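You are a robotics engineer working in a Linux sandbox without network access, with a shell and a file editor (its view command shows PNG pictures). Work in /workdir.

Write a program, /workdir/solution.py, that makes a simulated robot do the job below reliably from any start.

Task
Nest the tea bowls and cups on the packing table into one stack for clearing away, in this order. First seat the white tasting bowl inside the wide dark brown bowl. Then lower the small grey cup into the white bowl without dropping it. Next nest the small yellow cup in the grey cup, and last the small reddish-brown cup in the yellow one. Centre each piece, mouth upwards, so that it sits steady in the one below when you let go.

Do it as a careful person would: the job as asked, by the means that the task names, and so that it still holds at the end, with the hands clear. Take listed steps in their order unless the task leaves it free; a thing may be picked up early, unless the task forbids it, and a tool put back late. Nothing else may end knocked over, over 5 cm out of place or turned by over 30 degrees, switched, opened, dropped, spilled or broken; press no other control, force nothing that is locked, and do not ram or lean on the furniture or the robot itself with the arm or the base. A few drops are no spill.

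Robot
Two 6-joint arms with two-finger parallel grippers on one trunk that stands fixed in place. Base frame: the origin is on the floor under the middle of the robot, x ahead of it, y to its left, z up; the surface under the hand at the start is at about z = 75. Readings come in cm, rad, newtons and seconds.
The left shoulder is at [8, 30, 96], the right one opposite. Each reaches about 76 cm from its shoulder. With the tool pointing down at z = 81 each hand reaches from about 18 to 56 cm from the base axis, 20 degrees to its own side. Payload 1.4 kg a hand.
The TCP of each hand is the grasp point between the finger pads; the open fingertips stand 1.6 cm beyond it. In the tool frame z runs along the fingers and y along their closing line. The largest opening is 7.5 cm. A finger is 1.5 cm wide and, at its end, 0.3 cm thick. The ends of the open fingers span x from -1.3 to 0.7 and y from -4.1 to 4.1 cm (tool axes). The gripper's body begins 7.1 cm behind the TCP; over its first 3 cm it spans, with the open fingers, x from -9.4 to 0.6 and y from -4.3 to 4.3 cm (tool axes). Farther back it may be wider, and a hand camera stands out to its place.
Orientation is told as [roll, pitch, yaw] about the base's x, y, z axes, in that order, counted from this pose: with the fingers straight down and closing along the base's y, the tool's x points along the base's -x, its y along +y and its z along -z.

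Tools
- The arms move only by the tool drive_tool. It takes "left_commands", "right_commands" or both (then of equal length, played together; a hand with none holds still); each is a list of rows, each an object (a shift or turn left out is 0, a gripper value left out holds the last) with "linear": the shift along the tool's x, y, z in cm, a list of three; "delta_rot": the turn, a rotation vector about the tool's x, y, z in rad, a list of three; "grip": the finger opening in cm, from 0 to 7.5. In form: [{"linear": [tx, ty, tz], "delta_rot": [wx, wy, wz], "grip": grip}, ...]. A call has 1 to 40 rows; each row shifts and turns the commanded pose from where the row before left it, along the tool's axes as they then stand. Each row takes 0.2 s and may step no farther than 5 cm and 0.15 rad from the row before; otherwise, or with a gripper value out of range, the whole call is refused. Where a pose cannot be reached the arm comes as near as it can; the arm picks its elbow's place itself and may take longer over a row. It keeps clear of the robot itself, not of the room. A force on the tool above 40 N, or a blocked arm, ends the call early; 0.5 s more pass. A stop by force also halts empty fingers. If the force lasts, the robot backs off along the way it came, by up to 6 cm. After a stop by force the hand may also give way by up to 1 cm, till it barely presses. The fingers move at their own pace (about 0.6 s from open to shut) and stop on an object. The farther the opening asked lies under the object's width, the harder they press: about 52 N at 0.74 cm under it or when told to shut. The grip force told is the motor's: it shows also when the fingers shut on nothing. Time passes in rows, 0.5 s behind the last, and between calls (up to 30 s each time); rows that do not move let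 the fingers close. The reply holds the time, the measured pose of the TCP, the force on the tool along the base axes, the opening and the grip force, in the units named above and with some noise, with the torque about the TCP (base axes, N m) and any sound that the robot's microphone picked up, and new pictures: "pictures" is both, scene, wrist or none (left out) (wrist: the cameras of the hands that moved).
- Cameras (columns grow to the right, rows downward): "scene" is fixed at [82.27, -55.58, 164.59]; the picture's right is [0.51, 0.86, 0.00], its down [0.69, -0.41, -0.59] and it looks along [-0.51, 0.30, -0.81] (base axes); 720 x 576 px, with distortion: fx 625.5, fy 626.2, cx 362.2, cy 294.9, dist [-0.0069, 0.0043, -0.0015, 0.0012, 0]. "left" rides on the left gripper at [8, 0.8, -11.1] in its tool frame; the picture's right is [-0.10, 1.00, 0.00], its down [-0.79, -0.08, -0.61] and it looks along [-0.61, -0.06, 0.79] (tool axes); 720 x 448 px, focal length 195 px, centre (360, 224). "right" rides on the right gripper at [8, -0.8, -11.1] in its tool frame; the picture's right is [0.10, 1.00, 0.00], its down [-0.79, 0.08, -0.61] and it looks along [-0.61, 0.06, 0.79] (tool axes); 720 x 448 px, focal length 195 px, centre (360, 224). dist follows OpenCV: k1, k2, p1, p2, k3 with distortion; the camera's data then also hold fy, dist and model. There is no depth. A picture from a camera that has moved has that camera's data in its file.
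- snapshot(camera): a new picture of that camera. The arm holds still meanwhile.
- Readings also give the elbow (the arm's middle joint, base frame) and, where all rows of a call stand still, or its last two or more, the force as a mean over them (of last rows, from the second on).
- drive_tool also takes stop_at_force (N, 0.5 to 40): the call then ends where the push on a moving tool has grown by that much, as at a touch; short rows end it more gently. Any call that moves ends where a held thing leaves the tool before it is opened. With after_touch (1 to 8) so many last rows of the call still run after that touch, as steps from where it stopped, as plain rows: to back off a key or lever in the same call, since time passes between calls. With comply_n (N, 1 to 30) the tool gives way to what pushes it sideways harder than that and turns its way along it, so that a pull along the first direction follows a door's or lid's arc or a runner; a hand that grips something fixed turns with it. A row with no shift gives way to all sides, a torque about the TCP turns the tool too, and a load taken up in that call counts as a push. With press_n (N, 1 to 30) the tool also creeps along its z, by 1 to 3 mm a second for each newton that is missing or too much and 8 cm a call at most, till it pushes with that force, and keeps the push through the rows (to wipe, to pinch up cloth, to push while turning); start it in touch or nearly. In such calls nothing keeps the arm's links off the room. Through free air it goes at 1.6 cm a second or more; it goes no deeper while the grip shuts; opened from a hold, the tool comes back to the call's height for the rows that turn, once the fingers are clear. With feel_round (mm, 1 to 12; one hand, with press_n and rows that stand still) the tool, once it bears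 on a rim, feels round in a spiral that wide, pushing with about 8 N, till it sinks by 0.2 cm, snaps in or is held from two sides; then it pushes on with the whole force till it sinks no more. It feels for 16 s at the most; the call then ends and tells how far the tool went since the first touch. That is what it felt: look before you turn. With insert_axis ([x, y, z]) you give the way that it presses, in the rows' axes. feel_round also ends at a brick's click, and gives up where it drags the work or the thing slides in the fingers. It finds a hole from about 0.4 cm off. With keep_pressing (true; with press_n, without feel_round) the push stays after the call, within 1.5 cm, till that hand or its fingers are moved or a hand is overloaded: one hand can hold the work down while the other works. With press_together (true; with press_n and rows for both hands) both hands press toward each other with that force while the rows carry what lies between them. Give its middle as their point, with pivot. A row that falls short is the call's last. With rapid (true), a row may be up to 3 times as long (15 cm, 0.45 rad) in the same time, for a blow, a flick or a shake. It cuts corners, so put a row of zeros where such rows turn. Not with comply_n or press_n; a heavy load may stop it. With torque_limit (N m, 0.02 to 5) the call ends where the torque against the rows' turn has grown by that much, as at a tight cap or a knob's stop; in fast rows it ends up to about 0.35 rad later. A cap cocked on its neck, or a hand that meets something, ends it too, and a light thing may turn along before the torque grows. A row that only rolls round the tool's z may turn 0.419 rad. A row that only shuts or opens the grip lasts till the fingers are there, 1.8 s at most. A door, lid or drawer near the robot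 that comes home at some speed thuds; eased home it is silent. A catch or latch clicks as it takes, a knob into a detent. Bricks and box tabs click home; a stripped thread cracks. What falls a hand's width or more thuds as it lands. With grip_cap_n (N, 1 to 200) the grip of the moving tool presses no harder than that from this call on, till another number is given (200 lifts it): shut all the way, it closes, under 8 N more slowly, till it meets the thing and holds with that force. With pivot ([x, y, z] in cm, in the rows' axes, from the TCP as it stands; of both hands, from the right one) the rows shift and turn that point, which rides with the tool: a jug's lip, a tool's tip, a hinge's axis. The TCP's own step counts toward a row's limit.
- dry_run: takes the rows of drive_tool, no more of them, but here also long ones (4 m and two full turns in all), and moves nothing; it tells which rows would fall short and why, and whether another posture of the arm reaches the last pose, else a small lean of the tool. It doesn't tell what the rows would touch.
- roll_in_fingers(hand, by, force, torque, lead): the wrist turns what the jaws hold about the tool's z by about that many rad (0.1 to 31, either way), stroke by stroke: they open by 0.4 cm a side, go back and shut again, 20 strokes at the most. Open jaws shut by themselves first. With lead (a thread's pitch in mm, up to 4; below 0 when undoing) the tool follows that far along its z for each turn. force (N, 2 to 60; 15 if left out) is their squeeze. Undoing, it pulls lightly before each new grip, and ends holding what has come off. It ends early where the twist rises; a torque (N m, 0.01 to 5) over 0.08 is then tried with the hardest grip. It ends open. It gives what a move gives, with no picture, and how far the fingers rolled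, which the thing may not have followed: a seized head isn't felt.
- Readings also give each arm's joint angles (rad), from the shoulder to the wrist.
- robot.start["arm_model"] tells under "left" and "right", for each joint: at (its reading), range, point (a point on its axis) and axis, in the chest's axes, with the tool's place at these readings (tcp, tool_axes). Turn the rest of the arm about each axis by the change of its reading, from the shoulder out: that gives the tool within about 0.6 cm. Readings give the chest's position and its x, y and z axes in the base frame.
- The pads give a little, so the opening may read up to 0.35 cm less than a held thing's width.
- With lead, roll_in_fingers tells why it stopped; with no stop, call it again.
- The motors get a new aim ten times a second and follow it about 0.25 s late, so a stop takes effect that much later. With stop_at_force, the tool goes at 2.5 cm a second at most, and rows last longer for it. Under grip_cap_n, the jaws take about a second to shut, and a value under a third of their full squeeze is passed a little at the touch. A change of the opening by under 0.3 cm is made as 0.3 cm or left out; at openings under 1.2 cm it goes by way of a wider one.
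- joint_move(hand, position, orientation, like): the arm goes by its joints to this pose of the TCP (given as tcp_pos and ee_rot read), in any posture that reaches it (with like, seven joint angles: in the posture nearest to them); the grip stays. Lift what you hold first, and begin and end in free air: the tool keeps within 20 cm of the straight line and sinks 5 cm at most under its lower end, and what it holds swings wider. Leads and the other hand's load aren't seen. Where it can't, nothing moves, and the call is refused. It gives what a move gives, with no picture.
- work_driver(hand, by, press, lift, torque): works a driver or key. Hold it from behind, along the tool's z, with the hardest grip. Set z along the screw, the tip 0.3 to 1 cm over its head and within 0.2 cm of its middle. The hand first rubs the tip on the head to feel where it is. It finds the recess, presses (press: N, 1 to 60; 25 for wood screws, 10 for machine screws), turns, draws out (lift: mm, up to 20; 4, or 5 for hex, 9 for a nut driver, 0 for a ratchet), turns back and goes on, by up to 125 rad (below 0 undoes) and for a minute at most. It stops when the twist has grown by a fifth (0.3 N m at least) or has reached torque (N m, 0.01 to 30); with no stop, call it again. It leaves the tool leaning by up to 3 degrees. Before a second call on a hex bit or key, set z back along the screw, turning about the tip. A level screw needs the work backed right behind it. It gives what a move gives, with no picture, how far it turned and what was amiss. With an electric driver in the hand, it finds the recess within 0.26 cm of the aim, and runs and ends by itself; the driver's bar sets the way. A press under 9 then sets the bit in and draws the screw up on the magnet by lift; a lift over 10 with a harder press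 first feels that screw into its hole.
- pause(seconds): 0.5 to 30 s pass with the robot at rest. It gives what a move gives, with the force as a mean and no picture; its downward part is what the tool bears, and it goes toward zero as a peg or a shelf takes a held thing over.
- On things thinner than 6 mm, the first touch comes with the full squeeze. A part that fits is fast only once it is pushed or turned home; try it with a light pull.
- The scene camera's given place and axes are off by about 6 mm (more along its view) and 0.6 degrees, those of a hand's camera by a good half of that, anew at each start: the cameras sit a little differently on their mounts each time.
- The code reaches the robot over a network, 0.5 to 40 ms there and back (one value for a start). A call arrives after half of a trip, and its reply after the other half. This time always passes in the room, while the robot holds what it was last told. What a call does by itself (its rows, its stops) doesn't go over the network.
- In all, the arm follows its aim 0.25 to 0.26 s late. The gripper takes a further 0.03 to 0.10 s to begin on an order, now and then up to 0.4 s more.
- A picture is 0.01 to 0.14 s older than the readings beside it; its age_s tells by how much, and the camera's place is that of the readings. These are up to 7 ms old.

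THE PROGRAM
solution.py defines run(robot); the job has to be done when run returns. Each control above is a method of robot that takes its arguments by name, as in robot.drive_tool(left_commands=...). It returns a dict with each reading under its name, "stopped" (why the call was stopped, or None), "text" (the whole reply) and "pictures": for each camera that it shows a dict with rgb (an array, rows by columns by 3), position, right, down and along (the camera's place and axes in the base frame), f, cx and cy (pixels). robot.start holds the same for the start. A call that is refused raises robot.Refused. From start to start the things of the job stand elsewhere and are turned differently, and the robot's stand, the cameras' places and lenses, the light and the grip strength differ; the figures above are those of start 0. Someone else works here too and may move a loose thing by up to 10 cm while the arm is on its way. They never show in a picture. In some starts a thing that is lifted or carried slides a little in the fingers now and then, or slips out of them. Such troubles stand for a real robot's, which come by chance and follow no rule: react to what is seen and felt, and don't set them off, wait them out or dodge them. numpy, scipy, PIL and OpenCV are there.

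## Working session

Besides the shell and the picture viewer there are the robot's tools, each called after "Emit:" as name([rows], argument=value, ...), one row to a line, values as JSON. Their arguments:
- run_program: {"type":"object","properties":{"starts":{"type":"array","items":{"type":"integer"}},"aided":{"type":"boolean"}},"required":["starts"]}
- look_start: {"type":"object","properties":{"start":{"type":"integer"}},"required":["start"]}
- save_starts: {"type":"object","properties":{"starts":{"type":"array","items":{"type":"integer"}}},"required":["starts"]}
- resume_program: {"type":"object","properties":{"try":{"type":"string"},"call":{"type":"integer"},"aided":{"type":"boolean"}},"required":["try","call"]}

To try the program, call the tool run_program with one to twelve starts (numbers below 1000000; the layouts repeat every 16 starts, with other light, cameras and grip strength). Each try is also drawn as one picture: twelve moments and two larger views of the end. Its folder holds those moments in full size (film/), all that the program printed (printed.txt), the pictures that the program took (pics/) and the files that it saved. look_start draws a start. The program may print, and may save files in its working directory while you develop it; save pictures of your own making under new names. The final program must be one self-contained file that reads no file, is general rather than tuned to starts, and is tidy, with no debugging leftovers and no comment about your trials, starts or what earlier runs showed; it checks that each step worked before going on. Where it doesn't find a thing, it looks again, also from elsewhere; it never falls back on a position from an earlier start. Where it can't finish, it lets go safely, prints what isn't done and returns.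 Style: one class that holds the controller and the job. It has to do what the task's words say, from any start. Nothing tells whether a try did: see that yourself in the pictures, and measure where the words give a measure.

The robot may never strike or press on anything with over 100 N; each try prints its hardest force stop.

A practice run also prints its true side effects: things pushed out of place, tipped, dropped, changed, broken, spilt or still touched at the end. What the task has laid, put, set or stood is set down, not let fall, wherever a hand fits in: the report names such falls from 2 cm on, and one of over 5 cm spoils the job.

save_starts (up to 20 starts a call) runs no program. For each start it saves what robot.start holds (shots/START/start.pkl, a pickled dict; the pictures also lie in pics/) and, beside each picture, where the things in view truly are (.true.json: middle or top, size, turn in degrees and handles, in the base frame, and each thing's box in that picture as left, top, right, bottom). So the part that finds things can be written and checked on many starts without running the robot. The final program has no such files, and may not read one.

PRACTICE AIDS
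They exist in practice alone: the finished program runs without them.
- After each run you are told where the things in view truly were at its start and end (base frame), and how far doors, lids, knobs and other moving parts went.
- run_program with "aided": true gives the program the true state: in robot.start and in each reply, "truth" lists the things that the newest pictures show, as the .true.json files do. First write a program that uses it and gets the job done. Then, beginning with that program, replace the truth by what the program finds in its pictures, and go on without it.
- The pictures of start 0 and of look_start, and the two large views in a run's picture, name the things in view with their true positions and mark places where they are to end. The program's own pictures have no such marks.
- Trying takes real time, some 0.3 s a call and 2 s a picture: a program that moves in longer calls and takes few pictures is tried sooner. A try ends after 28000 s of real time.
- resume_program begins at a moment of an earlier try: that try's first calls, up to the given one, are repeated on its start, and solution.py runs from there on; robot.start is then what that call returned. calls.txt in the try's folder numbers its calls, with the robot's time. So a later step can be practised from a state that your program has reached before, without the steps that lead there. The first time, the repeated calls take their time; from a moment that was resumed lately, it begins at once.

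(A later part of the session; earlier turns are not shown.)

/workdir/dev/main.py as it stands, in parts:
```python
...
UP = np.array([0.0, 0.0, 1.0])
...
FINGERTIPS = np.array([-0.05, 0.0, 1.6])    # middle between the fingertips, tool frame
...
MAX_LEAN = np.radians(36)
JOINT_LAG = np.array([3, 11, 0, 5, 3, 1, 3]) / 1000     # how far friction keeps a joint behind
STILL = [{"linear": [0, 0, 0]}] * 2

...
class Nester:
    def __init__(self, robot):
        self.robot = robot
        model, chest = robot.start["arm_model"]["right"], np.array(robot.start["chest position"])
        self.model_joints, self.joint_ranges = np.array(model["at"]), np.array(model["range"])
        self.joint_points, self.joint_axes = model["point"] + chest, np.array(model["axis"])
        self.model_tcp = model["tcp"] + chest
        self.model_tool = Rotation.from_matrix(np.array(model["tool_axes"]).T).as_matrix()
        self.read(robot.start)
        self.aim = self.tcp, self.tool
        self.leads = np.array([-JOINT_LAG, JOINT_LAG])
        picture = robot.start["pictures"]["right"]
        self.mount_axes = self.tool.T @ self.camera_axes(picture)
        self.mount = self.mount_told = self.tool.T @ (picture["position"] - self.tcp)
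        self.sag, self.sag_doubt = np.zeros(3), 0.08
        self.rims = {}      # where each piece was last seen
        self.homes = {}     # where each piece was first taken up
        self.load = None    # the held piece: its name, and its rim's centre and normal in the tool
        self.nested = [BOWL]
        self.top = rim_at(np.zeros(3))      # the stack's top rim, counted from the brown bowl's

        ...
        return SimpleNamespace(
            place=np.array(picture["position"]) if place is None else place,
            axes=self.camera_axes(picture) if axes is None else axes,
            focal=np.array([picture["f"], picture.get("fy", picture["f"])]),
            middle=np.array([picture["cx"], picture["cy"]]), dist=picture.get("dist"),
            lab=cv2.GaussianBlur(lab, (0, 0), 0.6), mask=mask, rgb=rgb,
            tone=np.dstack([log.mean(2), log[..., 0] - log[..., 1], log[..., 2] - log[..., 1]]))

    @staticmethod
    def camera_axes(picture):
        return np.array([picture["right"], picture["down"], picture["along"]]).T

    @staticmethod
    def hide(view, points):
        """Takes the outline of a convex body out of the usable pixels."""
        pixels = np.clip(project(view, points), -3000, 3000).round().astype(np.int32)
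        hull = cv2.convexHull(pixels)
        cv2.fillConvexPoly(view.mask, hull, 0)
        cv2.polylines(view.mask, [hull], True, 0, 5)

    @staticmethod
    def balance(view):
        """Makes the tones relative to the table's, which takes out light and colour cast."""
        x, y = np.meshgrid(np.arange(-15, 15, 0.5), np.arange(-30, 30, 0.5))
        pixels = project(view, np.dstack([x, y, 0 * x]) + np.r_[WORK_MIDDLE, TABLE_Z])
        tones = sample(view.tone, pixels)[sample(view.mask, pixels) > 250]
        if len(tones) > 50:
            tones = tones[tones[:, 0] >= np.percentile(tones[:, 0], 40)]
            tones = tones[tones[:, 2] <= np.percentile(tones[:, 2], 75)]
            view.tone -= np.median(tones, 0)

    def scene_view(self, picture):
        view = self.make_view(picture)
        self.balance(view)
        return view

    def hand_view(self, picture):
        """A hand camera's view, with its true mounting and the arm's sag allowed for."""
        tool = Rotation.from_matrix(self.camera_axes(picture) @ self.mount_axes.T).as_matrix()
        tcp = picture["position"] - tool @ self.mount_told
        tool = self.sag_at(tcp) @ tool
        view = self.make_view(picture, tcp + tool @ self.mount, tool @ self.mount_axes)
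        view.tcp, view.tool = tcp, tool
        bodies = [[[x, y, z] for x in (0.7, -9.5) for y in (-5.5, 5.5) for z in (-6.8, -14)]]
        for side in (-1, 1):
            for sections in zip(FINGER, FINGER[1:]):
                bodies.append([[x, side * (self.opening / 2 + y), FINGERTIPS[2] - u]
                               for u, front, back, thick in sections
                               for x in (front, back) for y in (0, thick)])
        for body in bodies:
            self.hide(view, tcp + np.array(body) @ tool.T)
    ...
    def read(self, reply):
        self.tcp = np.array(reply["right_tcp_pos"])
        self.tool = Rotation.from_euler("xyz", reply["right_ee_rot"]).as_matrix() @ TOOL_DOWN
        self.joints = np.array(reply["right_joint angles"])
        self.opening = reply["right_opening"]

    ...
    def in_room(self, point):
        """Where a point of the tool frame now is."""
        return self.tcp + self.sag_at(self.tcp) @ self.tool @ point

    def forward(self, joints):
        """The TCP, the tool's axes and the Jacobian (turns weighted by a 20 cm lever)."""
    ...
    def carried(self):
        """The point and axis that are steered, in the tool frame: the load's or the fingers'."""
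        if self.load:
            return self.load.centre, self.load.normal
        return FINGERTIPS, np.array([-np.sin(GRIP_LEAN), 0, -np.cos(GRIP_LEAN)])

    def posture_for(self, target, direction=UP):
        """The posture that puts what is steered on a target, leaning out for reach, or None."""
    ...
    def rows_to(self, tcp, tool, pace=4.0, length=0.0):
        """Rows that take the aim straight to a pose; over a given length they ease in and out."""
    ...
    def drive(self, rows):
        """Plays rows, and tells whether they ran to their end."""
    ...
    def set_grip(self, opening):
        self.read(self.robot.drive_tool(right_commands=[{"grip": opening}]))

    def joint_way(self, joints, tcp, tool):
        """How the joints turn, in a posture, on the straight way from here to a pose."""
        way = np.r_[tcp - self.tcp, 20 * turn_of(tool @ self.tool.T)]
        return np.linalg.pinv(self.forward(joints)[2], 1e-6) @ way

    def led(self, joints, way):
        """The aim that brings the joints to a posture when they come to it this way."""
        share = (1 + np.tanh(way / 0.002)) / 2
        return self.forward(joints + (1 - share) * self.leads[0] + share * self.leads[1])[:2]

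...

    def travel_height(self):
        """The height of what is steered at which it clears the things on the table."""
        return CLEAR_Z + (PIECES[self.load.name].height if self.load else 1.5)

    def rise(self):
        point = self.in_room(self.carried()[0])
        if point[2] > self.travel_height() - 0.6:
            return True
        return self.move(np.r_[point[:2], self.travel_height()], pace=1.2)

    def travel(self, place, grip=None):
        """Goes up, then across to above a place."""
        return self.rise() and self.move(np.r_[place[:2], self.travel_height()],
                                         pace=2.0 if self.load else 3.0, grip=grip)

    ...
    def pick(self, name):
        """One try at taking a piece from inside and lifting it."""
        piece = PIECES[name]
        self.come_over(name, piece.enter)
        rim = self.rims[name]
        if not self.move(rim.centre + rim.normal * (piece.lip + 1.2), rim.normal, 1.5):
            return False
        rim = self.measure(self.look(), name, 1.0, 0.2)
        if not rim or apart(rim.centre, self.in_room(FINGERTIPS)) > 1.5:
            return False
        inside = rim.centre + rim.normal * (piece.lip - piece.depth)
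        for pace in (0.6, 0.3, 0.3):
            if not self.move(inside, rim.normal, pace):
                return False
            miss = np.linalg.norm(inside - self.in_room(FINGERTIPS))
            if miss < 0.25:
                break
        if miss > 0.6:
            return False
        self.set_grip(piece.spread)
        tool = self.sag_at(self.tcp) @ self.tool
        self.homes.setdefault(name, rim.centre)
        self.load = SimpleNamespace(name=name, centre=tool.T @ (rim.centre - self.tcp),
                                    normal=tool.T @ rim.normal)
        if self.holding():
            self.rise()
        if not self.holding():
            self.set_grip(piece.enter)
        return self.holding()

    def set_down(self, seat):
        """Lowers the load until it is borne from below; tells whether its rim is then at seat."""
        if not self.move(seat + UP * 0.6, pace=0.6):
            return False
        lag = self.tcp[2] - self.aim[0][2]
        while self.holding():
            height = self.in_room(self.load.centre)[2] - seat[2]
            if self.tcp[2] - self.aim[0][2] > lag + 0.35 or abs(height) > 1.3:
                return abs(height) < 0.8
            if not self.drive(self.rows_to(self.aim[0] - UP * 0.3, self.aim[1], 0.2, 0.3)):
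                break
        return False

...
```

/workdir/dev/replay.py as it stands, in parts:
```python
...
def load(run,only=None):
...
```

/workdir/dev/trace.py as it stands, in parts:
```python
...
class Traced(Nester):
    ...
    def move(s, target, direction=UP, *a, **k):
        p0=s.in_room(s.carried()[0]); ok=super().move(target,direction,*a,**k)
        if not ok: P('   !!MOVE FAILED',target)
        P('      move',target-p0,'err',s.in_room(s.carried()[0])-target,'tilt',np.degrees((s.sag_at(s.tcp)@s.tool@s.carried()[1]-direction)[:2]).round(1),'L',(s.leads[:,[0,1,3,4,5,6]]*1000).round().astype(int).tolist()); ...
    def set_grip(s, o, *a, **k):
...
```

View /workdir/tmp/lag.png

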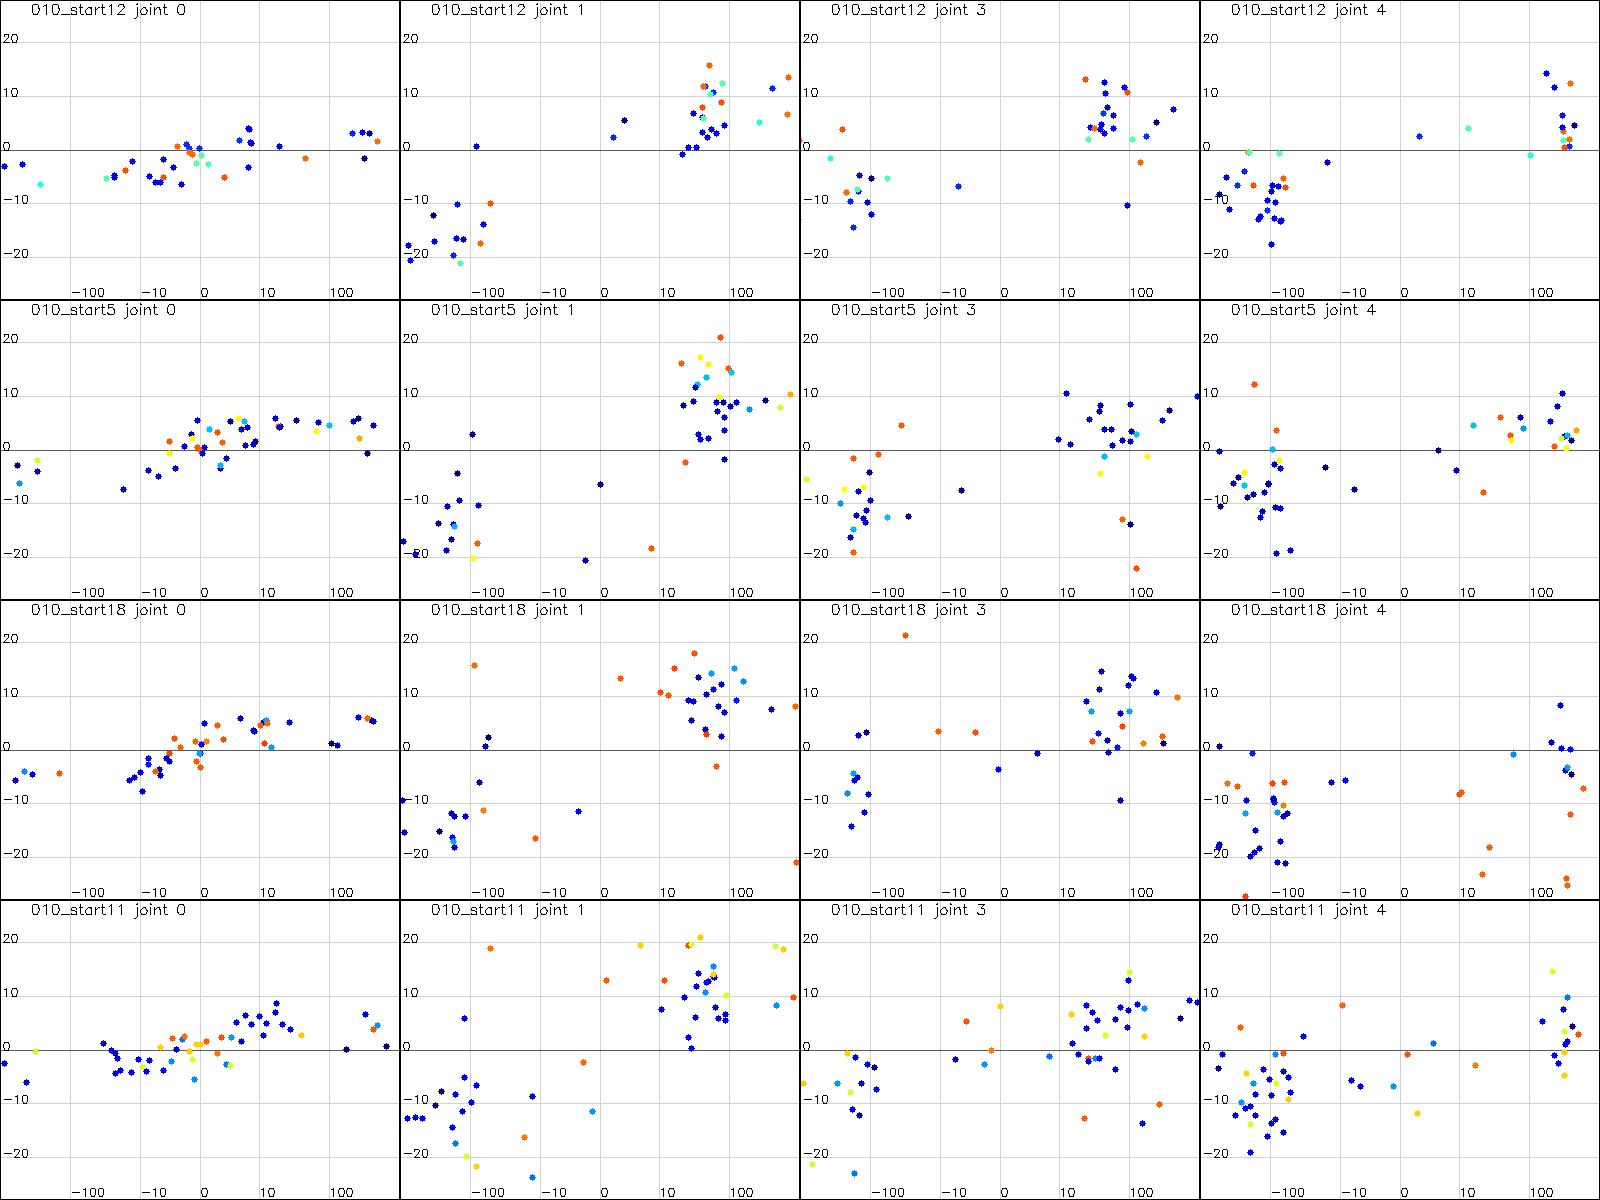

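```bash
cd /workdir; grep "move \[\|PICK\|PLACE" runs/015_start24/trace.txt | sed 's/ tilt \[[^]]*\]//; s/  */ /g' | cut -c1-130 | head -52
```

```text
 move [ 9.61 12.04 -6.17] err [-0.24 -0.14 -0.27] L [[-3, -11, -5, -8, -1, -3], [6, 6, 5, 3, 1, 3]]
 move [ 9.9 12.19 -6.23] err [-0.14 0.2 0.2 ] L [[-3, -11, -5, -8, -1, -3], [4, 9, 5, 3, 1, 3]]
PICK ('white',)
 move [ 0.14 -0.2 -0.2 ] err [0.14 0.1 0.1 ] L [[-3, -11, -5, -8, -1, -5], [4, 11, 5, 3, 1, 3]]
 move [ 0.22 0.69 -5.5 ] err [0.01 0.14 0.11] L [[-3, -11, -5, -11, -4, -7], [2, 10, 8, 3, 1, 3]]
 move [-0.18 0.14 -2.73] err [-0.17 -0.18 -0.22] L [[-3, -11, -5, -13, -5, -7], [2, 8, 7, 3, 1, 3]]
 move [0.17 0.18 0.22] err [ 0.04 -0. -0.03] L [[-3, -11, -5, -13, -5, -7], [2, 8, 7, 3, 1, 3]]
 move [0. 0. 9.93] err [-0.27 -0.25 -0.66] L [[-3, -17, -9, -13, -5, -7], [2, 8, 7, 1, 1, 3]]
PLACE ('white',)
 move [0. 0. 0.66] err [-0.02 -0.04 -0.27] L [[-3, -20, -9, -11, -5, -7], [2, 8, 5, 1, 1, 3]]
 move [ 4.44 -31.45 0.27] err [-0.24 0.02 -0.37] L [[-3, -20, -9, -11, -5, -7], [2, 8, 5, 1, 1, 4]]
 move [ 0.41 0.29 -2.41] err [-0.28 0.02 -0.39] L [[-3, -20, -9, -10, -5, -7], [3, 6, 0, 1, 2, 4]]
 move [ 0.33 0.24 -2.07] err [-0.05 0.02 0.03] L [[-3, -20, -9, -10, -5, -7], [3, 7, -1, 1, 4, 4]]
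 move [ 0.09 0. -3.51] err [-0.01 -0.06 0.05] L [[-3, -20, -9, -8, -5, -7], [3, 9, -4, 1, 5, 4]]
 move [0. 0. 7.8] err [ 0.14 -0.03 0.28] L [[-3, -14, -14, -8, -1, -7], [3, 9, -4, 7, 5, 4]]
 move [-0.44 0.15 -0.28] err [ 0.08 -0.1 0.09] L [[-3, -14, -14, -8, -1, -7], [5, 9, -1, 6, 6, 4]]
PICK ('grey',)
 move [15.99 16.25 -0.09] err [0.12 0.02 0.57] L [[-3, -14, -20, -8, -1, -7], [5, 15, -1, 12, 6, 4]]
 move [-0.09 0.7 -6.87] err [0.02 0.12 0.4 ] L [[-3, -14, -20, -8, -1, -7], [4, 21, -1, 12, 6, 2]]
 move [ 0.07 -0.14 -2.98] err [-0.32 -0.14 -1.06] L [[-3, -14, -20, -2, -1, -7], [4, 27, -7, 12, 6, 2]]
 move [0.32 0.14 1.06] err [-0.28 0.06 -1.11] L [[-3, -14, -26, -2, -1, -7], [4, 21, -7, 18, 6, 2]]
 move [ 0.28 -0.06 1.11] err [0.18 0.02 0.86] L [[-3, -8, -32, -2, -1, -7], [4, 21, -7, 22, 6, 2]]
PICK ('grey',)
 move [0. 0. 8.01] err [0.08 0.03 0.85] L [[-3, -2, -32, -2, -1, -7], [4, 21, -7, 20, 6, 2]]
 move [-0.26 -0.05 -0.85] err [0.05 0.03 0.52] L [[-3, -2, -38, -2, -1, -7], [4, 27, -7, 26, 6, 2]]
 move [-0.15 -0.08 -6.83] err [-0.09 -0.05 0.13] L [[-3, -2, -38, -2, -1, -7], [4, 33, -7, 26, 6, 2]]
 move [ 0.2 -0.06 -2.7 ] err [-0.08 0.01 0.2 ] L [[-3, -2, -44, -2, -1, -7], [4, 39, -7, 26, 6, 2]]
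 move [0. 0. 9.65] err [-0.04 -0. 1.31] L [[-3, 4, -44, -2, -1, -7], [4, 39, -7, 26, 6, 2]]
PLACE ('grey',)
 move [-16.19 -16.75 -1.31] err [-0.05 -0.08 -0.48] L [[-3, -2, -44, -4, -1, -7], [4, 39, -4, 26, 6, 2]]
 move [-0.14 -0.13 -2.94] err [-0.3 0. -0.98] L [[-5, -2, -44, -10, -7, -7], [4, 33, 1, 26, 6, 2]]
 move [ 0.35 -0.03 -1.54] err [-0.31 0.01 -0.84] L [[-5, -2, -44, -12, -9, -7], [4, 27, 2, 26, 6, 2]]
 move [ 0.33 0.04 -1.2 ] err [ 0.78 -0.07 0.25] L [[-5, -2, -38, -12, -9, -7], [2, 22, 2, 26, 4, 2]]
 move [0. 0. 8.02] err [ 0.18 -0.02 0.36] L [[-5, -3, -32, -12, -9, -7], [2, 22, 2, 20, 4, 2]]
 move [-1.37 0.15 -0.36] err [ 0.08 -0.08 -0.26] L [[-5, -9, -32, -11, -9, -7], [2, 22, 5, 20, 4, 2]]
PICK ('grey',)
 move [ 0.83 -0.25 0.26] err [ 0.2 -0.07 0.26] L [[-5, -9, -26, -11, -9, -7], [2, 19, 5, 14, 4, 2]]
 move [-0.27 0. -5.65] err [-0.04 0.07 -0.08] L [[-5, -9, -26, -6, -8, -7], [2, 20, 0, 14, 4, 2]]
 move [ 0.11 -0.01 -2.48] err [-0.09 0.02 -0.2 ] L [[-5, -9, -26, -9, -8, -7], [1, 16, 2, 14, 2, 2]]
 move [0. 0. 8.71] err [ 0.05 -0.04 0.15] L [[-5, -11, -20, -9, -6, -7], [1, 16, 2, 8, 2, 2]]
PLACE ('grey',)
 move [-0.91 0.43 -0.15] err [-0.06 0.01 -0.13] L [[-5, -10, -20, -5, -6, -7], [0, 16, -2, 8, 2, 2]]
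 move [ 0.77 -0.22 -3.38] err [-0.05 -0.12 -0.09] L [[-5, -10, -20, -7, -6, -7], [0, 14, -1, 8, 2, 2]]
 move [-0.01 0.06 -2.4 ] err [ 0.07 -0.03 0.01] L [[-5, -10, -20, -7, -6, -7], [0, 13, 1, 8, 2, 2]]
 move [-0.1 -0.12 -2.05] err [ 0.4 -0.05 0.31] L [[-5, -10, -18, -3, -6, -7], [0, 15, 1, 8, 2, 2]]
 move [0. 0. 8.33] err [ 0.08 -0.1 0.05] L [[-5, -8, -20, -3, -9, -8], [0, 15, 1, 13, 2, 2]]
 move [-1.26 0.72 -0.05] err [-0.1 -0.11 -0.1 ] L [[-5, -7, -20, 0, -8, -8], [2, 15, -3, 13, 2, 2]]
PICK ('yellow',)
 move [ -4.1 -13.87 0.1 ] err [-0.01 -0.18 0.25] L [[-4, -7, -20, 0, -8, -8], [2, 15, -3, 13, 0, 3]]
 move [ 0.18 0.45 -6.67] err [0.1 0.01 0.15] L [[-4, -7, -20, -5, -9, -8], [1, 15, 2, 13, 0, 3]]
 move [-0.02 0.17 -2.71] err [-0.07 -0.05 0.03] L [[-4, -7, -20, -2, -9, -8], [1, 17, -2, 13, 0, 3]]
 move [0. 0. 9.76] err [-0.09 0.05 -0.11] L [[-4, -9, -18, -2, -9, -8], [1, 17, -2, 8, 0, 3]]
```

```bash
cd /workdir; cat > dev/lagfit.py <<'EOF'
import sys,pickle,numpy as np
np.set_printoptions(precision=1,suppress=True,linewidth=220)
D=pickle.load(open('tmp/lag.pkl','rb'));JJ=[0,1,3,4,5,6]
def skew(v): return np.array([[0,-v[2],v[1]],[v[2],0,-v[0]],[-v[1],v[0],0]])
for k,M in D.items():
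    st=pickle.load(open(f'runs/{k}/moves.pkl','rb'))[1];p0=np.array(st['right_tcp_pos'])
    A=[];b=[];W=[];who=[]
    for m in M:
        Ji=np.linalg.inv(m['J'][:,JJ]);G=np.block([[np.eye(3),-skew(m['t1']-p0)],[np.zeros((3,3)),20*np.eye(3)]])
        B=-Ji@G;dq=(m['q1']-m['q0'])[JJ];lag=(m['aim']-m['q1'])[JJ]
        for j in range(6):
            if abs(dq[j])>.006:
                e=np.zeros(6);e[j]=np.sign(dq[j]);A.append(np.r_[e,B[j]]);b.append(lag[j]);who.append(j)
    A=np.array(A);b=np.array(b);who=np.array(who)
    out=[]
    for cols in (6,12):
        w=np.ones(len(b))
        for _ in range(10):
            x=np.linalg.lstsq(A[:,:cols]*w[:,None],b*w,rcond=None)[0];r=b-A[:,:cols]@x;w=1/np.sqrt(1+(r/.004)**2)
        out.append(np.array([1.48*np.median(abs(r[who==j])) for j in range(6)])*1000)
    print(k,'res',*out,'fric',x[:6]*1000,'dp mm',x[6:9]*10,'dth',x[9:]*1000,'| rot',np.array(st['right_ee_rot'])*1000,p0)
EOF
python3 dev/lagfit.py
```

```text
010_start10 res [2.  5.  5.2 3.7 3.  2.3] [2.2 4.5 5.5 3.7 2.2 2.3] fric [ 3.7 10.9  5.8  5.   5.1  2.1] dp mm [-0.4  0.3 -0.3] dth [1.5 4.9 0.2] | rot [-5. -2.  9.] [ 25.5 -35.3 100.3]
010_start11 res [2.2 5.3 5.5 6.8 5.9 3.9] [2.6 5.8 5.4 5.7 4.8 3.3] fric [ 3.6 11.1  5.4  4.6  3.   0.8] dp mm [-0.5 -0.3  0.6] dth [-2.8  3.5 -0.7] | rot [ 2. -5. -3.] [ 30.  -45.9 100.3]
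010_start12 res [2.4 7.8 5.  6.6 3.1 1.7] [1.9 4.4 4.2 4.8 3.7 0.8] fric [ 2.9 11.4  6.4  5.9  5.5  0.5] dp mm [-0.   0.2 -0.7] dth [2.8 6.4 2.6] | rot [  2. -12.   7.] [ 25.9 -33.  100.3]
010_start13 res [1.9 5.3 6.3 9.2 4.3 3.4] [2.3 3.9 6.6 5.8 3.1 3.5] fric [4.  9.5 6.9 5.9 4.4 2. ] dp mm [-0.3 -0.1 -0.1] dth [-0.6  7.7  1.6] | rot [ 0. -5. -2.] [ 30.4 -39.3 100.3]
010_start14 res [1.3 6.3 7.  5.1 1.4 2.2] [2.3 5.7 3.9 4.8 2.1 8.5] fric [ 4.5 10.   9.2  6.3  2.9  4.7] dp mm [-0.9  0.8 -0.2] dth [ 2.7  7.3 -3.4] | rot [ 5.  2. 11.] [ 24.7 -30.5 100.3]
010_start15 res [2.2 4.3 5.  5.7 4.4 1.7] [1.8 3.7 4.6 3.9 5.8 2.1] fric [ 3.9 10.4  6.5  6.   4.7  4.2] dp mm [-0.4  0.   0.1] dth [-1.   7.5 -0.4] | rot [-7. -4. 10.] [ 28.9 -35.3 100.3]
010_start17 res [1.9 4.4 7.  5.  3.7 2.7] [1.7 4.7 3.7 4.8 2.8 4.9] fric [ 3.8 10.6  7.5  6.5  4.3  1.3] dp mm [-0.8  0.1 -0.3] dth [ 2.4  2.7 -1.7] | rot [-11.  -5.   9.] [ 27.8 -38.2 100.3]
010_start18 res [ 1.6  6.1  8.6 12.8  2.8  2.6] [1.5 5.1 7.9 7.5 2.8 3.6] fric [ 4.2 11.1  4.9  3.5  6.5  4.3] dp mm [0.6 0.2 1.4] dth [-0.4  2.3 -1.5] | rot [ 5.  2. 11.] [ 26.4 -35.9 100.3]
010_start5 res [1.9 5.9 6.5 4.1 3.6 2.4] [2.4 5.  4.9 4.1 3.5 1.3] fric [ 4.1 11.8  6.   4.6  5.   5.2] dp mm [-0.4  0.4 -0.4] dth [ 0.5  5.9 -2.2] | rot [7. 1. 9.] [ 27.1 -36.7 100.3]
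010_start6 res [3.3 4.5 5.4 6.3 2.9 4.2] [2.9 4.7 5.8 6.5 3.4 6.8] fric [ 3.6 12.1  5.6  2.9  6.3  2.5] dp mm [-0.7  0.  -0.1] dth [1.2 6.9 0.4] | rot [-5.  0.  9.] [ 26.6 -37.7 100.3]
010_start7 res [1.4 5.5 4.8 8.6 3.5 3.2] [1.9 5.3 5.2 6.  3.8 1.3] fric [2.9 8.2 5.2 5.4 2.9 1.5] dp mm [-0.2  0.3  0.2] dth [ 0.8  4.6 -1. ] | rot [ 5. -4.  9.] [ 31.1 -38.3 100.3]
010_start9 res [1.5 6.8 6.3 4.7 3.2 1.1] [1.8 4.1 4.2 4.5 3.4 1.2] fric [ 3.5 10.9  5.9  5.5  3.9  4.2] dp mm [ 0.   0.1 -1. ] dth [ 3.   4.8 -2.3] | rot [ 7. -5. 10.] [ 29.4 -33.5 100.3]
```

```bash
cd /workdir; cat > dev/lagsim.py <<'EOF'
import sys,pickle,numpy as np
np.set_printoptions(precision=2,suppress=True,linewidth=220)
D=pickle.load(open('tmp/lag.pkl','rb'))
F=np.array([3.7,10.8,0,6.2,5.1,4.4,2.7])/1000
# bias
R=np.array([m['aim']-m['q1']-F*np.tanh((m['q1']-m['q0'])/.002) for M in D.values() for m in M]);B=np.median(R,0);print('bias',B*1000)
def sim(gain,clip,decay,keep):
    E=[]
    for k,M in D.items():
        L=np.array([B-F,B+F]);L0=L.copy();prev=None
        for m in M:
            dq=m['q1']-m['q0'];lag=m['aim']-m['q1'];sh=(1+np.tanh(dq/.002))/2
            pred=(1-sh)*L[0]+sh*L[1]
            d=m['t1']-m['t0']
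            if prev is not None and keep:
                same=(prev[0]*dq>0)&(abs(prev[0])>.004);w=keep*same*np.exp(-abs(dq)/.3)
                pred=pred+w*(prev[1]-pred)
            e=m['J']@(pred-lag)
            if d[2]<-1 and np.linalg.norm(d[:2])<1.5: E.append(np.r_[e[:3],np.linalg.norm(m['t1'][:2]-[8,-30])])
            tell=abs(dq)>.004
            L=L0+(L-L0)*decay
            L[(dq>0).astype(int),np.arange(7)]+=gain*tell*np.clip(lag-pred,-.01,.01)
            L=np.clip(L,L0-clip,L0+clip);prev=(dq,lag)
    E=np.array(E);far=E[:,3]>46
    return len(E),E[~far,:3].std(0),E[~far,:3].mean(0),abs(E[~far,:3]).max(0),'far',E[far,:3].std(0),E[far,:3].mean(0),abs(E[far,:3]).max(0)
for a in [(0,1,1,0),(.6,1,1,0),(.3,1,1,0),(.15,1,1,0),(.3,.005,1,0),(.4,1,.8,0),(0,1,1,.5),(0,1,1,1),(.15,1,1,.5)]: print(a,*sim(*a))
EOF
python3 dev/lagsim.py
```

```text
bias [ 0.19 -1.76 -0.   -1.29 -3.05 -1.   -0.75]
(0, 1, 1, 0) 228 [0.12 0.09 0.14] [-0.05  0.03 -0.03] [0.39 0.28 0.49] far [0.13 0.13 0.3 ] [ 0.1  -0.05  0.24] [0.56 0.3  1.58]
(0.6, 1, 1, 0) 228 [0.11 0.09 0.13] [-0.05  0.01 -0.05] [0.42 0.28 0.36] far [0.15 0.13 0.33] [ 0.13 -0.04  0.22] [0.6  0.31 1.39]
(0.3, 1, 1, 0) 228 [0.11 0.09 0.12] [-0.05  0.01 -0.04] [0.41 0.22 0.4 ] far [0.14 0.12 0.3 ] [ 0.13 -0.04  0.26] [0.61 0.32 1.48]
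(0.15, 1, 1, 0) 228 [0.12 0.09 0.13] [-0.05  0.01 -0.03] [0.4  0.23 0.44] far [0.13 0.12 0.29] [ 0.13 -0.05  0.27] [0.62 0.31 1.53]
(0.3, 0.005, 1, 0) 228 [0.11 0.09 0.12] [-0.05  0.01 -0.04] [0.41 0.22 0.41] far [0.13 0.12 0.3 ] [ 0.13 -0.04  0.25] [0.56 0.3  1.5 ]
(0.4, 1, 0.8, 0) 228 [0.1  0.09 0.11] [-0.05  0.02 -0.03] [0.38 0.21 0.38] far [0.14 0.12 0.31] [ 0.1  -0.04  0.21] [0.58 0.31 1.5 ]
(0, 1, 1, 0.5) 228 [0.1  0.09 0.11] [-0.04  0.02 -0.02] [0.36 0.25 0.41] far [0.14 0.13 0.33] [ 0.07 -0.03  0.19] [0.56 0.32 1.58]
(0, 1, 1, 1) 228 [0.11 0.09 0.11] [-0.03  0.01 -0.01] [0.35 0.27 0.34] far [0.16 0.14 0.38] [ 0.05 -0.02  0.13] [0.56 0.33 1.58]
(0.15, 1, 1, 0.5) 228 [0.1  0.09 0.11] [-0.04  0.01 -0.02] [0.39 0.26 0.39] far [0.14 0.12 0.32] [ 0.09 -0.03  0.2 ] [0.62 0.32 1.54]
```

```bash
cd /workdir; python3 - <<'EOF'
import pickle,numpy as np
np.set_printoptions(precision=1,suppress=True,linewidth=220)
D=pickle.load(open('tmp/lag.pkl','rb'));M=[m for v in D.values() for m in v]
dq=np.array([m['q1']-m['q0'] for m in M]);lag=np.array([m['aim']-m['q1'] for m in M])*1000;r=np.array([np.linalg.norm(m['t1'][:2]-[8,-30]) for m in M])
ld=np.array([m['load'] is not None for m in M])
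for j in (0,1,3,4,5,6):
    for sg in (-1,1):
        print(j,sg,*[f'{lo}-{hi}: {np.median(lag[s,j]):5.1f} n={s.sum():3d} |' for lo,hi in ((25,34),(34,42),(42,49),(49,60)) for s in [(dq[:,j]*sg>.008)&(r>lo)&(r<=hi)] if s.sum()],
              'load',*[f'{np.median(lag[s,j]):5.1f}' for l in (0,1) for s in [(dq[:,j]*sg>.008)&(r<42)&(ld==l)] if s.sum()])
EOF
```

```text
0 -1 25-34:  -4.1 n= 66 | 34-42:  -4.1 n= 28 | 42-49:  -2.9 n=  8 | 49-60:  -3.5 n= 16 | load  -3.4  -4.4
0 1 25-34:   3.6 n= 79 | 34-42:   3.9 n= 20 | 42-49:   3.1 n=  2 | 49-60:   4.4 n= 22 | load   4.0   3.6
1 -1 25-34: -12.3 n=108 | 34-42: -15.1 n= 35 | 42-49: -20.2 n=  7 | 49-60: -10.8 n= 36 | load -11.2 -14.3
1 1 25-34:   7.3 n=131 | 34-42:   9.9 n= 72 | 42-49:  13.8 n= 22 | 49-60:  12.9 n= 73 | load  10.4   6.7
3 -1 25-34:  -8.1 n= 72 | 34-42:  -9.9 n= 48 | 42-49:  -6.4 n= 15 | 49-60:  -2.7 n= 58 | load  -7.5 -12.8
3 1 25-34:   5.6 n=168 | 34-42:   4.9 n= 58 | 42-49:   2.8 n= 14 | 49-60:   1.2 n= 59 | load   7.1   4.8
4 -1 25-34: -10.5 n=171 | 34-42:  -8.2 n= 66 | 42-49:  -4.3 n= 14 | 49-60:  -3.8 n= 60 | load  -7.6 -11.0
4 1 25-34:   2.1 n= 64 | 34-42:   4.0 n= 41 | 42-49:   1.8 n= 15 | 49-60:   1.8 n= 58 | load   4.2   1.0
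5 -1 25-34:  -6.5 n= 53 | 34-42:  -4.8 n= 14 | 42-49:  -3.0 n=  2 | 49-60:  -5.5 n=  3 | load  -4.8  -6.4
5 1 25-34:   5.7 n= 50 | 34-42:   4.9 n=  9 | 42-49:   1.2 n=  2 | 49-60:   1.5 n=  6 | load   4.9   6.2
6 -1 25-34:  -3.1 n= 25 | 34-42:  -2.9 n=  3 | 49-60:  -4.6 n=  2 | load  -1.5  -4.2
6 1 25-34:   2.1 n= 22 | 34-42:   1.3 n=  4 | 42-49:  -2.4 n=  1 | 49-60:  -4.6 n=  4 | load   3.5   1.2
```

```bash
cd /workdir; cp dev/main.py dev/main_v3.py; python3 - <<'EOF'
s=open('dev/main.py').read()
def rep(a,b):
    global s
    assert s.count(a)==1,(s.count(a),a)
    s=s.replace(a,b)
rep('''JOINT_LAG = np.array([3, 11, 0, 5, 3, 1, 3]) / 1000     # how far friction keeps a joint behind
''','''JOINT_LAG = np.array([3.7, 11, 0, 6, 5, 4, 2.5]) / 1000     # how far friction holds a joint back
JOINT_DROOP = np.array([0, 2, 0, 1.5, 3, 0, 0]) / 1000      # how far weight pulls it on
''')
rep('''        self.leads = np.array([-JOINT_LAG, JOINT_LAG])
''','')
a=s.index('    def led(');b=s.index('    def travel_height(')
s=s[:a]+'''    @staticmethod
    def lead(way, lag):
        """How far the aim has to lead the joints to take them this way against their friction.

        A joint that stands still at a greater lag than the usual one needs that lag to go on.
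        """
        sense = np.tanh(way / 0.002)
        usual = sense * JOINT_LAG - JOINT_DROOP
        return usual + sense * np.clip(sense * (lag - usual), 0, 0.015) * np.exp(-abs(way) / 0.1)

    def move(self, target, direction=UP, pace=1.0, grip=None):
        """Takes up the joints' slack, takes what is steered straight to a target and rests."""
        joints = self.posture_for(target, direction)
        if joints is None:
            return False
        pose, lag = self.forward(joints)[:2], self.joint_way(self.joints, *self.aim)
        first, last = self.joint_way(self.joints, *pose), self.joint_way(joints, *pose)
        length = 0.1 + 25 * abs(np.r_[first, last]).max()
        rows = self.rows_to(*self.forward(self.joints + self.lead(first, lag))[:2])
        rows += self.rows_to(*self.forward(joints + self.lead(last, lag))[:2], pace, length)
        if grip is not None:
            rows[0]["grip"] = grip
        return self.drive(rows + STILL)

    def move_exactly(self, target, direction=UP):
        """Moves slowly to a target and makes up for what it misses by; tells whether it is there."""
        for _ in range(4):
            if not self.move(target, direction, 0.6):
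                return False
            miss = np.linalg.norm(target - self.in_room(self.carried()[0]))
            if miss < 0.2:
                break
        return miss < 0.6

'''+s[b:]
a=s.index('        inside = rim.centre + rim.normal');b=s.index('        self.set_grip(piece.spread)')
s=s[:a]+'''        if not self.move_exactly(rim.centre + rim.normal * (piece.lip - piece.depth), rim.normal):
            return False
'''+s[b:]
rep("if not self.move(seat + UP * 0.6, pace=0.6):","if not self.move_exactly(seat + UP * 0.7):")
open('dev/main.py','w').write(s)
t=open('dev/trace.py').read()
t=t.replace(",'L',(s.leads[:,[0,1,3,4,5,6]]*1000).round().astype(int).tolist())",")")
open('dev/trace.py','w').write(t)
EOF
cat > dev/exp_move.py <<'EOF'

import pickle
def run(robot):
    s=Nester(robot);rng=np.random.default_rng(0);out=[]
    s.move(np.array([40,-45,92.]),pace=3,grip=1.6)
    for site in ([48,-48,79.5],[33,-25,79.5],[58,-57,78.5],[62,-55,78],[66,-48,78]):
        site=np.array(site,float);s.travel(site)
        for rep in range(8):
            t=site+rng.uniform(-.7,.7,3);s.move(t+[0,0,7],pace=2);s.move(t+np.r_[rng.normal(0,.2,2),2.7],pace=1.5)
            for it in range(4):
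                q0=s.joints;g=s.posture_for(t);w=s.joint_way(g,*s.forward(g)[:2]);ok=s.move(t,pace=.6)
                out.append(dict(site=tuple(site),it=it,err=s.in_room(FINGERTIPS)-t,way=w,miss=s.joint_way(g,*s.forward(g)[:2]),lag=s.joint_way(s.joints,*s.aim),q=s.joints,ok=ok,dq=s.joints-q0))
        s.rise()
    pickle.dump(out,open('exp.pkl','wb'))
EOF
cat dev/main.py dev/exp_move.py > solution.py; python3 -c "import solution"
cat > dev/exp_show.py <<'EOF'
import sys,pickle,glob,numpy as np
np.set_printoptions(precision=2,suppress=True,linewidth=220)
O=sum([pickle.load(open(f,'rb')) for f in glob.glob(f'runs/{sys.argv[1]}*/exp.pkl')],[])
for site in dict.fromkeys(o['site'] for o in O):
    print(np.array(site),'elbow',[o['q'][3] for o in O if o['site']==site][:32:8])
    for it in range(4):
        E=np.array([o['err'] for o in O if o['site']==site and o['it']==it]);print('  ',it,'mean',E.mean(0),'rms',np.sqrt((E**2).mean(0)),'max',abs(E).max(0))
EOF
```

```text
(no output)
```

Emit:
run_program(starts=[0], aided=true)

```text
start 0: the program ran to its end; ended at 634 s after 254 calls; force stops 0; side effects: none; picture: runs/016_start0/film.png
truly, at the start (base frame, cm): tasting bowl middle [38.2, -11.9, 77.3], turned 15.0 degrees; slop bowl middle [42.4, -41.3, 78.1], turned -4.0 degrees; tea cup middle [58.8, -20.6, 76.7], turned 90.0 degrees; tea cup middle [45.8, -53.9, 76.7], turned -80.0 degrees; tea cup middle [55.1, -41.9, 76.7], turned -103.0 degrees; display turntable plug middle [37.0, 49.0, 85.0], turned 90.0 degrees; display turntable cord middle [40.6, 44.7, 76.6]; rubber stamp middle [42.0, -65.0, 78.9], turned 90.0 degrees; turntable plate middle [53.5, 37.0, 79.0], turned to -0.0 degrees (shut 0.0, open 360.0); tea cloth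 middle [41.9, 11.3, 75.1], its own corners [[48.0, -0.9, 75.1], [51.4, 20.6, 75.1], [36.4, 23.2, 75.1], [33.0, 1.8, 75.2]], 100% lying open; display turntable middle [54.8, 37.0, 76.7], turned 90.0 degrees; old order slip middle [56.0, -57.5, 75.0], its own corners [[59.6, -64.6, 75.0], [61.4, -51.7, 75.0], [52.4, -50.4, 75.0], [50.6, -63.3, 75.0]], 100% lying open; tea jar middle [56.7, -31.3, 78.3], turned 90.0 degrees; ink pad lid middle [40.1, -77.0, 75.3], turned to 180.0 degrees (shut 0.0, open 180.0); cork stopper middle [64.1, -33.3, 81.6], turned 90.0 degrees; ink pad middle [47.6, -77.0, 75.7], turned 90.0 degrees
truly, at the end (base frame, cm): tasting bowl middle [38.2, -11.9, 77.3], turned 15.0 degrees; slop bowl middle [40.3, -33.3, 78.1], turned 3.0 degrees; tea cup middle [58.8, -20.6, 76.7], turned 90.0 degrees; tea cup middle [45.8, -53.9, 76.7], turned -80.0 degrees; tea cup middle [55.1, -41.9, 76.7], turned -103.0 degrees; cork stopper middle [64.1, -33.3, 81.6], turned 90.0 degrees; tea caddy middle [64.1, -33.3, 78.2], turned 90.0 degrees; old order slip middle [56.0, -57.5, 75.0], its own corners [[59.6, -64.6, 75.0], [61.3, -51.7, 75.0], [52.4, -50.5, 75.0], [50.7, -63.4, 75.0]], 100% lying open; dial middle [82.0, -45.0, 79.8], turned to 0.0 degrees (shut 0.0, open 355.0); tea jar middle [56.7, -31.3, 78.3], turned 90.0 degrees; tea timer middle [82.0, -45.0, 76.7], turned 90.0 degrees; tea scale middle [75.0, -62.0, 75.9], turned 90.0 degrees; clay teapot lid middle [66.9, -26.3, 80.7], turned 90.0 degrees; clay teapot middle [65.9, -26.0, 77.7], turned -16.0 degrees; tea scale tare button middle [83.6, -56.5, 76.9], slid to -0.0 (shut 0.0, open 0.2); bamboo coaster middle [81.0, -33.0, 75.3], turned 87.0 degrees
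truly, parts that move: turntable plate turns from 0 (shut) to 360 (open) degrees: -0 at the start, -0 to -0 on the way, -0 at the end; ink pad lid turns from 0 (shut) to 180 (open) degrees: 180 at the start, 180 to 180 on the way, 180 at the end; dial turns from 0 (shut) to 355 (open) degrees: 0 at the start, 0 to 0 on the way, 0 at the end; tea scale tare button slides from 0 (shut) to 2 (open) mm: -0 at the start, -0 to -0 on the way, -0 at the end
```

```bash
cd /workdir; python3 dev/exp_show.py 016
```

```text
[ 48.  -48.   79.5] elbow [np.float64(1.51), np.float64(1.475), np.float64(1.545), np.float64(1.515)]
   0 mean [-0.04 -0.03  0.03] rms [0.12 0.08 0.07] max [0.19 0.17 0.09]
   1 mean [-0.04 -0.   -0.01] rms [0.18 0.09 0.17] max [0.33 0.16 0.29]
   2 mean [ 0.03 -0.02  0.06] rms [0.17 0.09 0.15] max [0.33 0.17 0.31]
   3 mean [ 0.04 -0.01 -0.  ] rms [0.13 0.06 0.09] max [0.26 0.13 0.2 ]
[ 33.  -25.   79.5] elbow [np.float64(2.409), np.float64(2.403), np.float64(2.44), np.float64(2.405)]
   0 mean [-0.1   0.07 -0.04] rms [0.12 0.12 0.05] max [0.21 0.26 0.1 ]
   1 mean [-0.15 -0.   -0.08] rms [0.16 0.06 0.12] max [0.23 0.11 0.21]
   2 mean [0.04 0.08 0.09] rms [0.13 0.13 0.14] max [0.21 0.33 0.33]
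   3 mean [0.06 0.08 0.04] rms [0.11 0.09 0.06] max [0.23 0.16 0.14]
[ 58.  -57.   78.5] elbow [np.float64(0.565), np.float64(0.576), np.float64(0.52), np.float64(0.548)]
   0 mean [ 0.08 -0.02  0.06] rms [0.32 0.18 0.22] max [0.5  0.26 0.32]
   1 mean [-0.25  0.09 -0.49] rms [0.34 0.15 0.64] max [0.48 0.26 1.06]
   2 mean [-0.19  0.14 -0.31] rms [0.34 0.23 0.79] max [0.58 0.42 1.23]
   3 mean [-0.26  0.1  -0.4 ] rms [0.3  0.16 0.66] max [0.53 0.33 0.92]
[ 62. -55.  78.] elbow [np.float64(0.538), np.float64(0.583), np.float64(0.625), np.float64(0.546)]
   0 mean [-0.07  0.07  0.12] rms [0.25 0.13 0.24] max [0.37 0.22 0.4 ]
   1 mean [-0.31  0.1  -0.38] rms [0.37 0.13 0.62] max [0.68 0.25 1.43]
   2 mean [-0.23  0.14 -0.3 ] rms [0.25 0.15 0.38] max [0.39 0.24 0.66]
   3 mean [-0.28  0.14 -0.51] rms [0.37 0.18 0.67] max [0.67 0.3  1.14]
[ 66. -48.  78.] elbow [np.float64(0.621), np.float64(0.541), np.float64(0.607), np.float64(0.553)]
   0 mean [-0.07  0.07  0.23] rms [0.24 0.09 0.28] max [0.42 0.19 0.46]
   1 mean [-0.35  0.1  -0.45] rms [0.38 0.13 0.63] max [0.73 0.19 1.29]
   2 mean [-0.42  0.16 -0.6 ] rms [0.46 0.18 0.74] max [0.79 0.25 1.52]
   3 mean [-0.45  0.15 -0.83] rms [0.46 0.18 0.91] max [0.71 0.33 1.36]
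```

```bash
cd /workdir; python3 - <<'EOF'
import pickle,numpy as np
np.set_printoptions(precision=2,suppress=True,linewidth=220)
O=pickle.load(open('runs/016_start0/exp.pkl','rb'))
f=lambda v:' '.join(f'{x*1000:5.0f}' for x in v[[0,1,3,4]])
for o in O[:12]+O[128:148]:
    print(o['it'],'way',f(o['way']),'| dq',f(o['dq']),'| miss',f(o['miss']),'| lag',f(o['lag']),'| elbow',o['q'][3],o['err'])
EOF
```

```text
0 way     2    48    39   -82 | dq     4    44    47   -92 | miss    -2     1    -1     7 | lag     1    12     4    -1 | elbow 1.51 [0.19 0.01 0.04]
1 way    -2     1    -1     7 | dq    -4     0    -7    12 | miss     3    -0     8    -6 | lag    -0     4     4    -4 | elbow 1.503 [ 0.06 -0.16  0.18]
2 way     3    -0     8    -6 | dq     5     0     0     2 | miss    -3     0     7    -6 | lag     1    -2    12   -14 | elbow 1.503 [0.14 0.07 0.18]
3 way    -3     0     7    -6 | dq    -3     0     5    -9 | miss     1    -1     3     1 | lag    -2    -1    14   -12 | elbow 1.508 [ 0.1  -0.1   0.04]
0 way     9    40    53   -89 | dq     5    37    61   -88 | miss     2    -1    -2    -3 | lag     6     8    12   -14 | elbow 1.489 [-0.18 -0.   -0.09]
1 way     2    -1    -2    -3 | dq     4    -2   -11    -7 | miss    -2     1     5     6 | lag     4    -3    -1    -7 | elbow 1.478 [ 0.33 -0.12  0.22]
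2 way    -2     1     5     6 | dq    -2     0     6    16 | miss     1    -0     2   -12 | lag    -2     5     7   -10 | elbow 1.484 [-0.24  0.02  0.02]
3 way     1    -0     2   -12 | dq     0     0     1    -5 | miss     0     1    -0    -4 | lag     1    -2     5   -13 | elbow 1.485 [-0.09  0.07  0.  ]
0 way     5    44    50   -87 | dq     7    33    67   -95 | miss    -1     7    -9     4 | lag     3    18    -0    -5 | elbow 1.475 [-0.09  0.06  0.09]
1 way    -1     7    -9     4 | dq    -3    12   -11     9 | miss     2    -6     4    -7 | lag     1    12    -4    -5 | elbow 1.464 [-0.16 -0.04 -0.17]
2 way     2    -6     4    -7 | dq     2    -3     2    -2 | miss     1    -5     5    -6 | lag     4   -18     9   -14 | elbow 1.466 [-0.05  0.03 -0.11]
3 way     1    -5     5    -6 | dq     1    -4     2   -10 | miss    -1    -0    -0     5 | lag     0   -18     9    -8 | elbow 1.468 [ 0.15 -0.    0.02]
0 way     0   115  -125    45 | dq     2    47    12   -23 | miss    -2    61  -122    61 | lag    -1    58   -99    55 | elbow 0.621 [-0.42  0.19  0.03]
1 way    -2    62  -125    62 | dq    -2    30   -56    24 | miss    -1    19   -40    21 | lag    -3    32   -44    26 | elbow 0.565 [-0.16  0.03 -0.06]
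2 way    -1    19   -41    21 | dq     0     3    25    -7 | miss    -0    23   -77    37 | lag    -2    34   -74    41 | elbow 0.59 [-0.58  0.18 -0.97]
3 way    -0    23   -77    37 | dq     2     9   -16     6 | miss    -2    15   -63    31 | lag    -2    28   -63    36 | elbow 0.574 [-0.5   0.25 -1.03]
0 way    -5   118  -123    11 | dq    -3    44    11   -52 | miss    -1    57   -98    45 | lag    -5    55   -78    45 | elbow 0.576 [-0.27  0.05  0.46]
1 way    -1    58  -101    47 | dq     0     4     7    -7 | miss    -2    59  -117    59 | lag    -4    58   -92    51 | elbow 0.583 [-0.34  0.16  0.03]
2 way    -2    59  -117    59 | dq     0     7    -9     0 | miss    -2    47   -99    54 | lag    -5    50   -81    49 | elbow 0.574 [-0.23  0.12 -0.07]
3 way    -2    47   -99    54 | dq    -2     3    11    -5 | miss    -1    45  -111    59 | lag    -4    46   -88    51 | elbow 0.585 [-0.44  0.13 -0.56]
0 way    -5   149  -200    80 | dq    -3    89   -84    19 | miss    -1    32   -57    29 | lag    -4    38   -53    32 | elbow 0.541 [-0.1   0.04  0.22]
1 way    -1    31   -56    29 | dq     0    12   -10     5 | miss    -1    19   -48    25 | lag    -3    34   -53    33 | elbow 0.531 [-0.18  0.13 -0.27]
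2 way    -1    19   -48    25 | dq     0     4    34   -14 | miss    -1    23   -97    46 | lag    -3    29   -82    43 | elbow 0.565 [-0.79  0.22 -1.52]
3 way    -1    23   -95    45 | dq     0    -4   -36    19 | miss    -1    19   -45    18 | lag    -2    36   -49    25 | elbow 0.529 [-0.28  0.09 -0.2 ]
0 way     5    63   -18   -25 | dq     6    32    36   -68 | miss    -3    30   -52    44 | lag     1    42   -63    31 | elbow 0.586 [0.3  0.06 0.4 ]
1 way    -3    30   -53    45 | dq    -3    12     0    18 | miss     2    13   -41    19 | lag    -2    30   -50    27 | elbow 0.586 [-0.35 -0.03 -0.45]
2 way     2    13   -41    19 | dq     3     4   -14    14 | miss    -2     6   -23     2 | lag     1    26   -36    14 | elbow 0.572 [-0.36  0.22 -0.42]
3 way    -2     5   -21     1 | dq    -1    10    13   -25 | miss    -0    -1   -41    31 | lag    -3    17   -51    31 | elbow 0.585 [-0.28  0.09 -1.2 ]
0 way    -1    87   -61    -9 | dq     2    22    61   -92 | miss    -2    56  -107    74 | lag    -4    55   -90    50 | elbow 0.607 [0.18 0.04 0.35]
1 way    -2    56  -108    75 | dq    -2    20   -26    35 | miss     0    33   -70    34 | lag    -3    42   -66    35 | elbow 0.581 [-0.31  0.05 -0.12]
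2 way     0    33   -71    35 | dq     2    14   -21    15 | miss    -2    23   -58    25 | lag    -1    38   -61    32 | elbow 0.56 [-0.37  0.2  -0.37]
3 way    -2    24   -58    25 | dq    -2    12    -1    -3 | miss    -1    11   -53    26 | lag    -4    25   -57    34 | elbow 0.559 [-0.46  0.16 -0.96]
```

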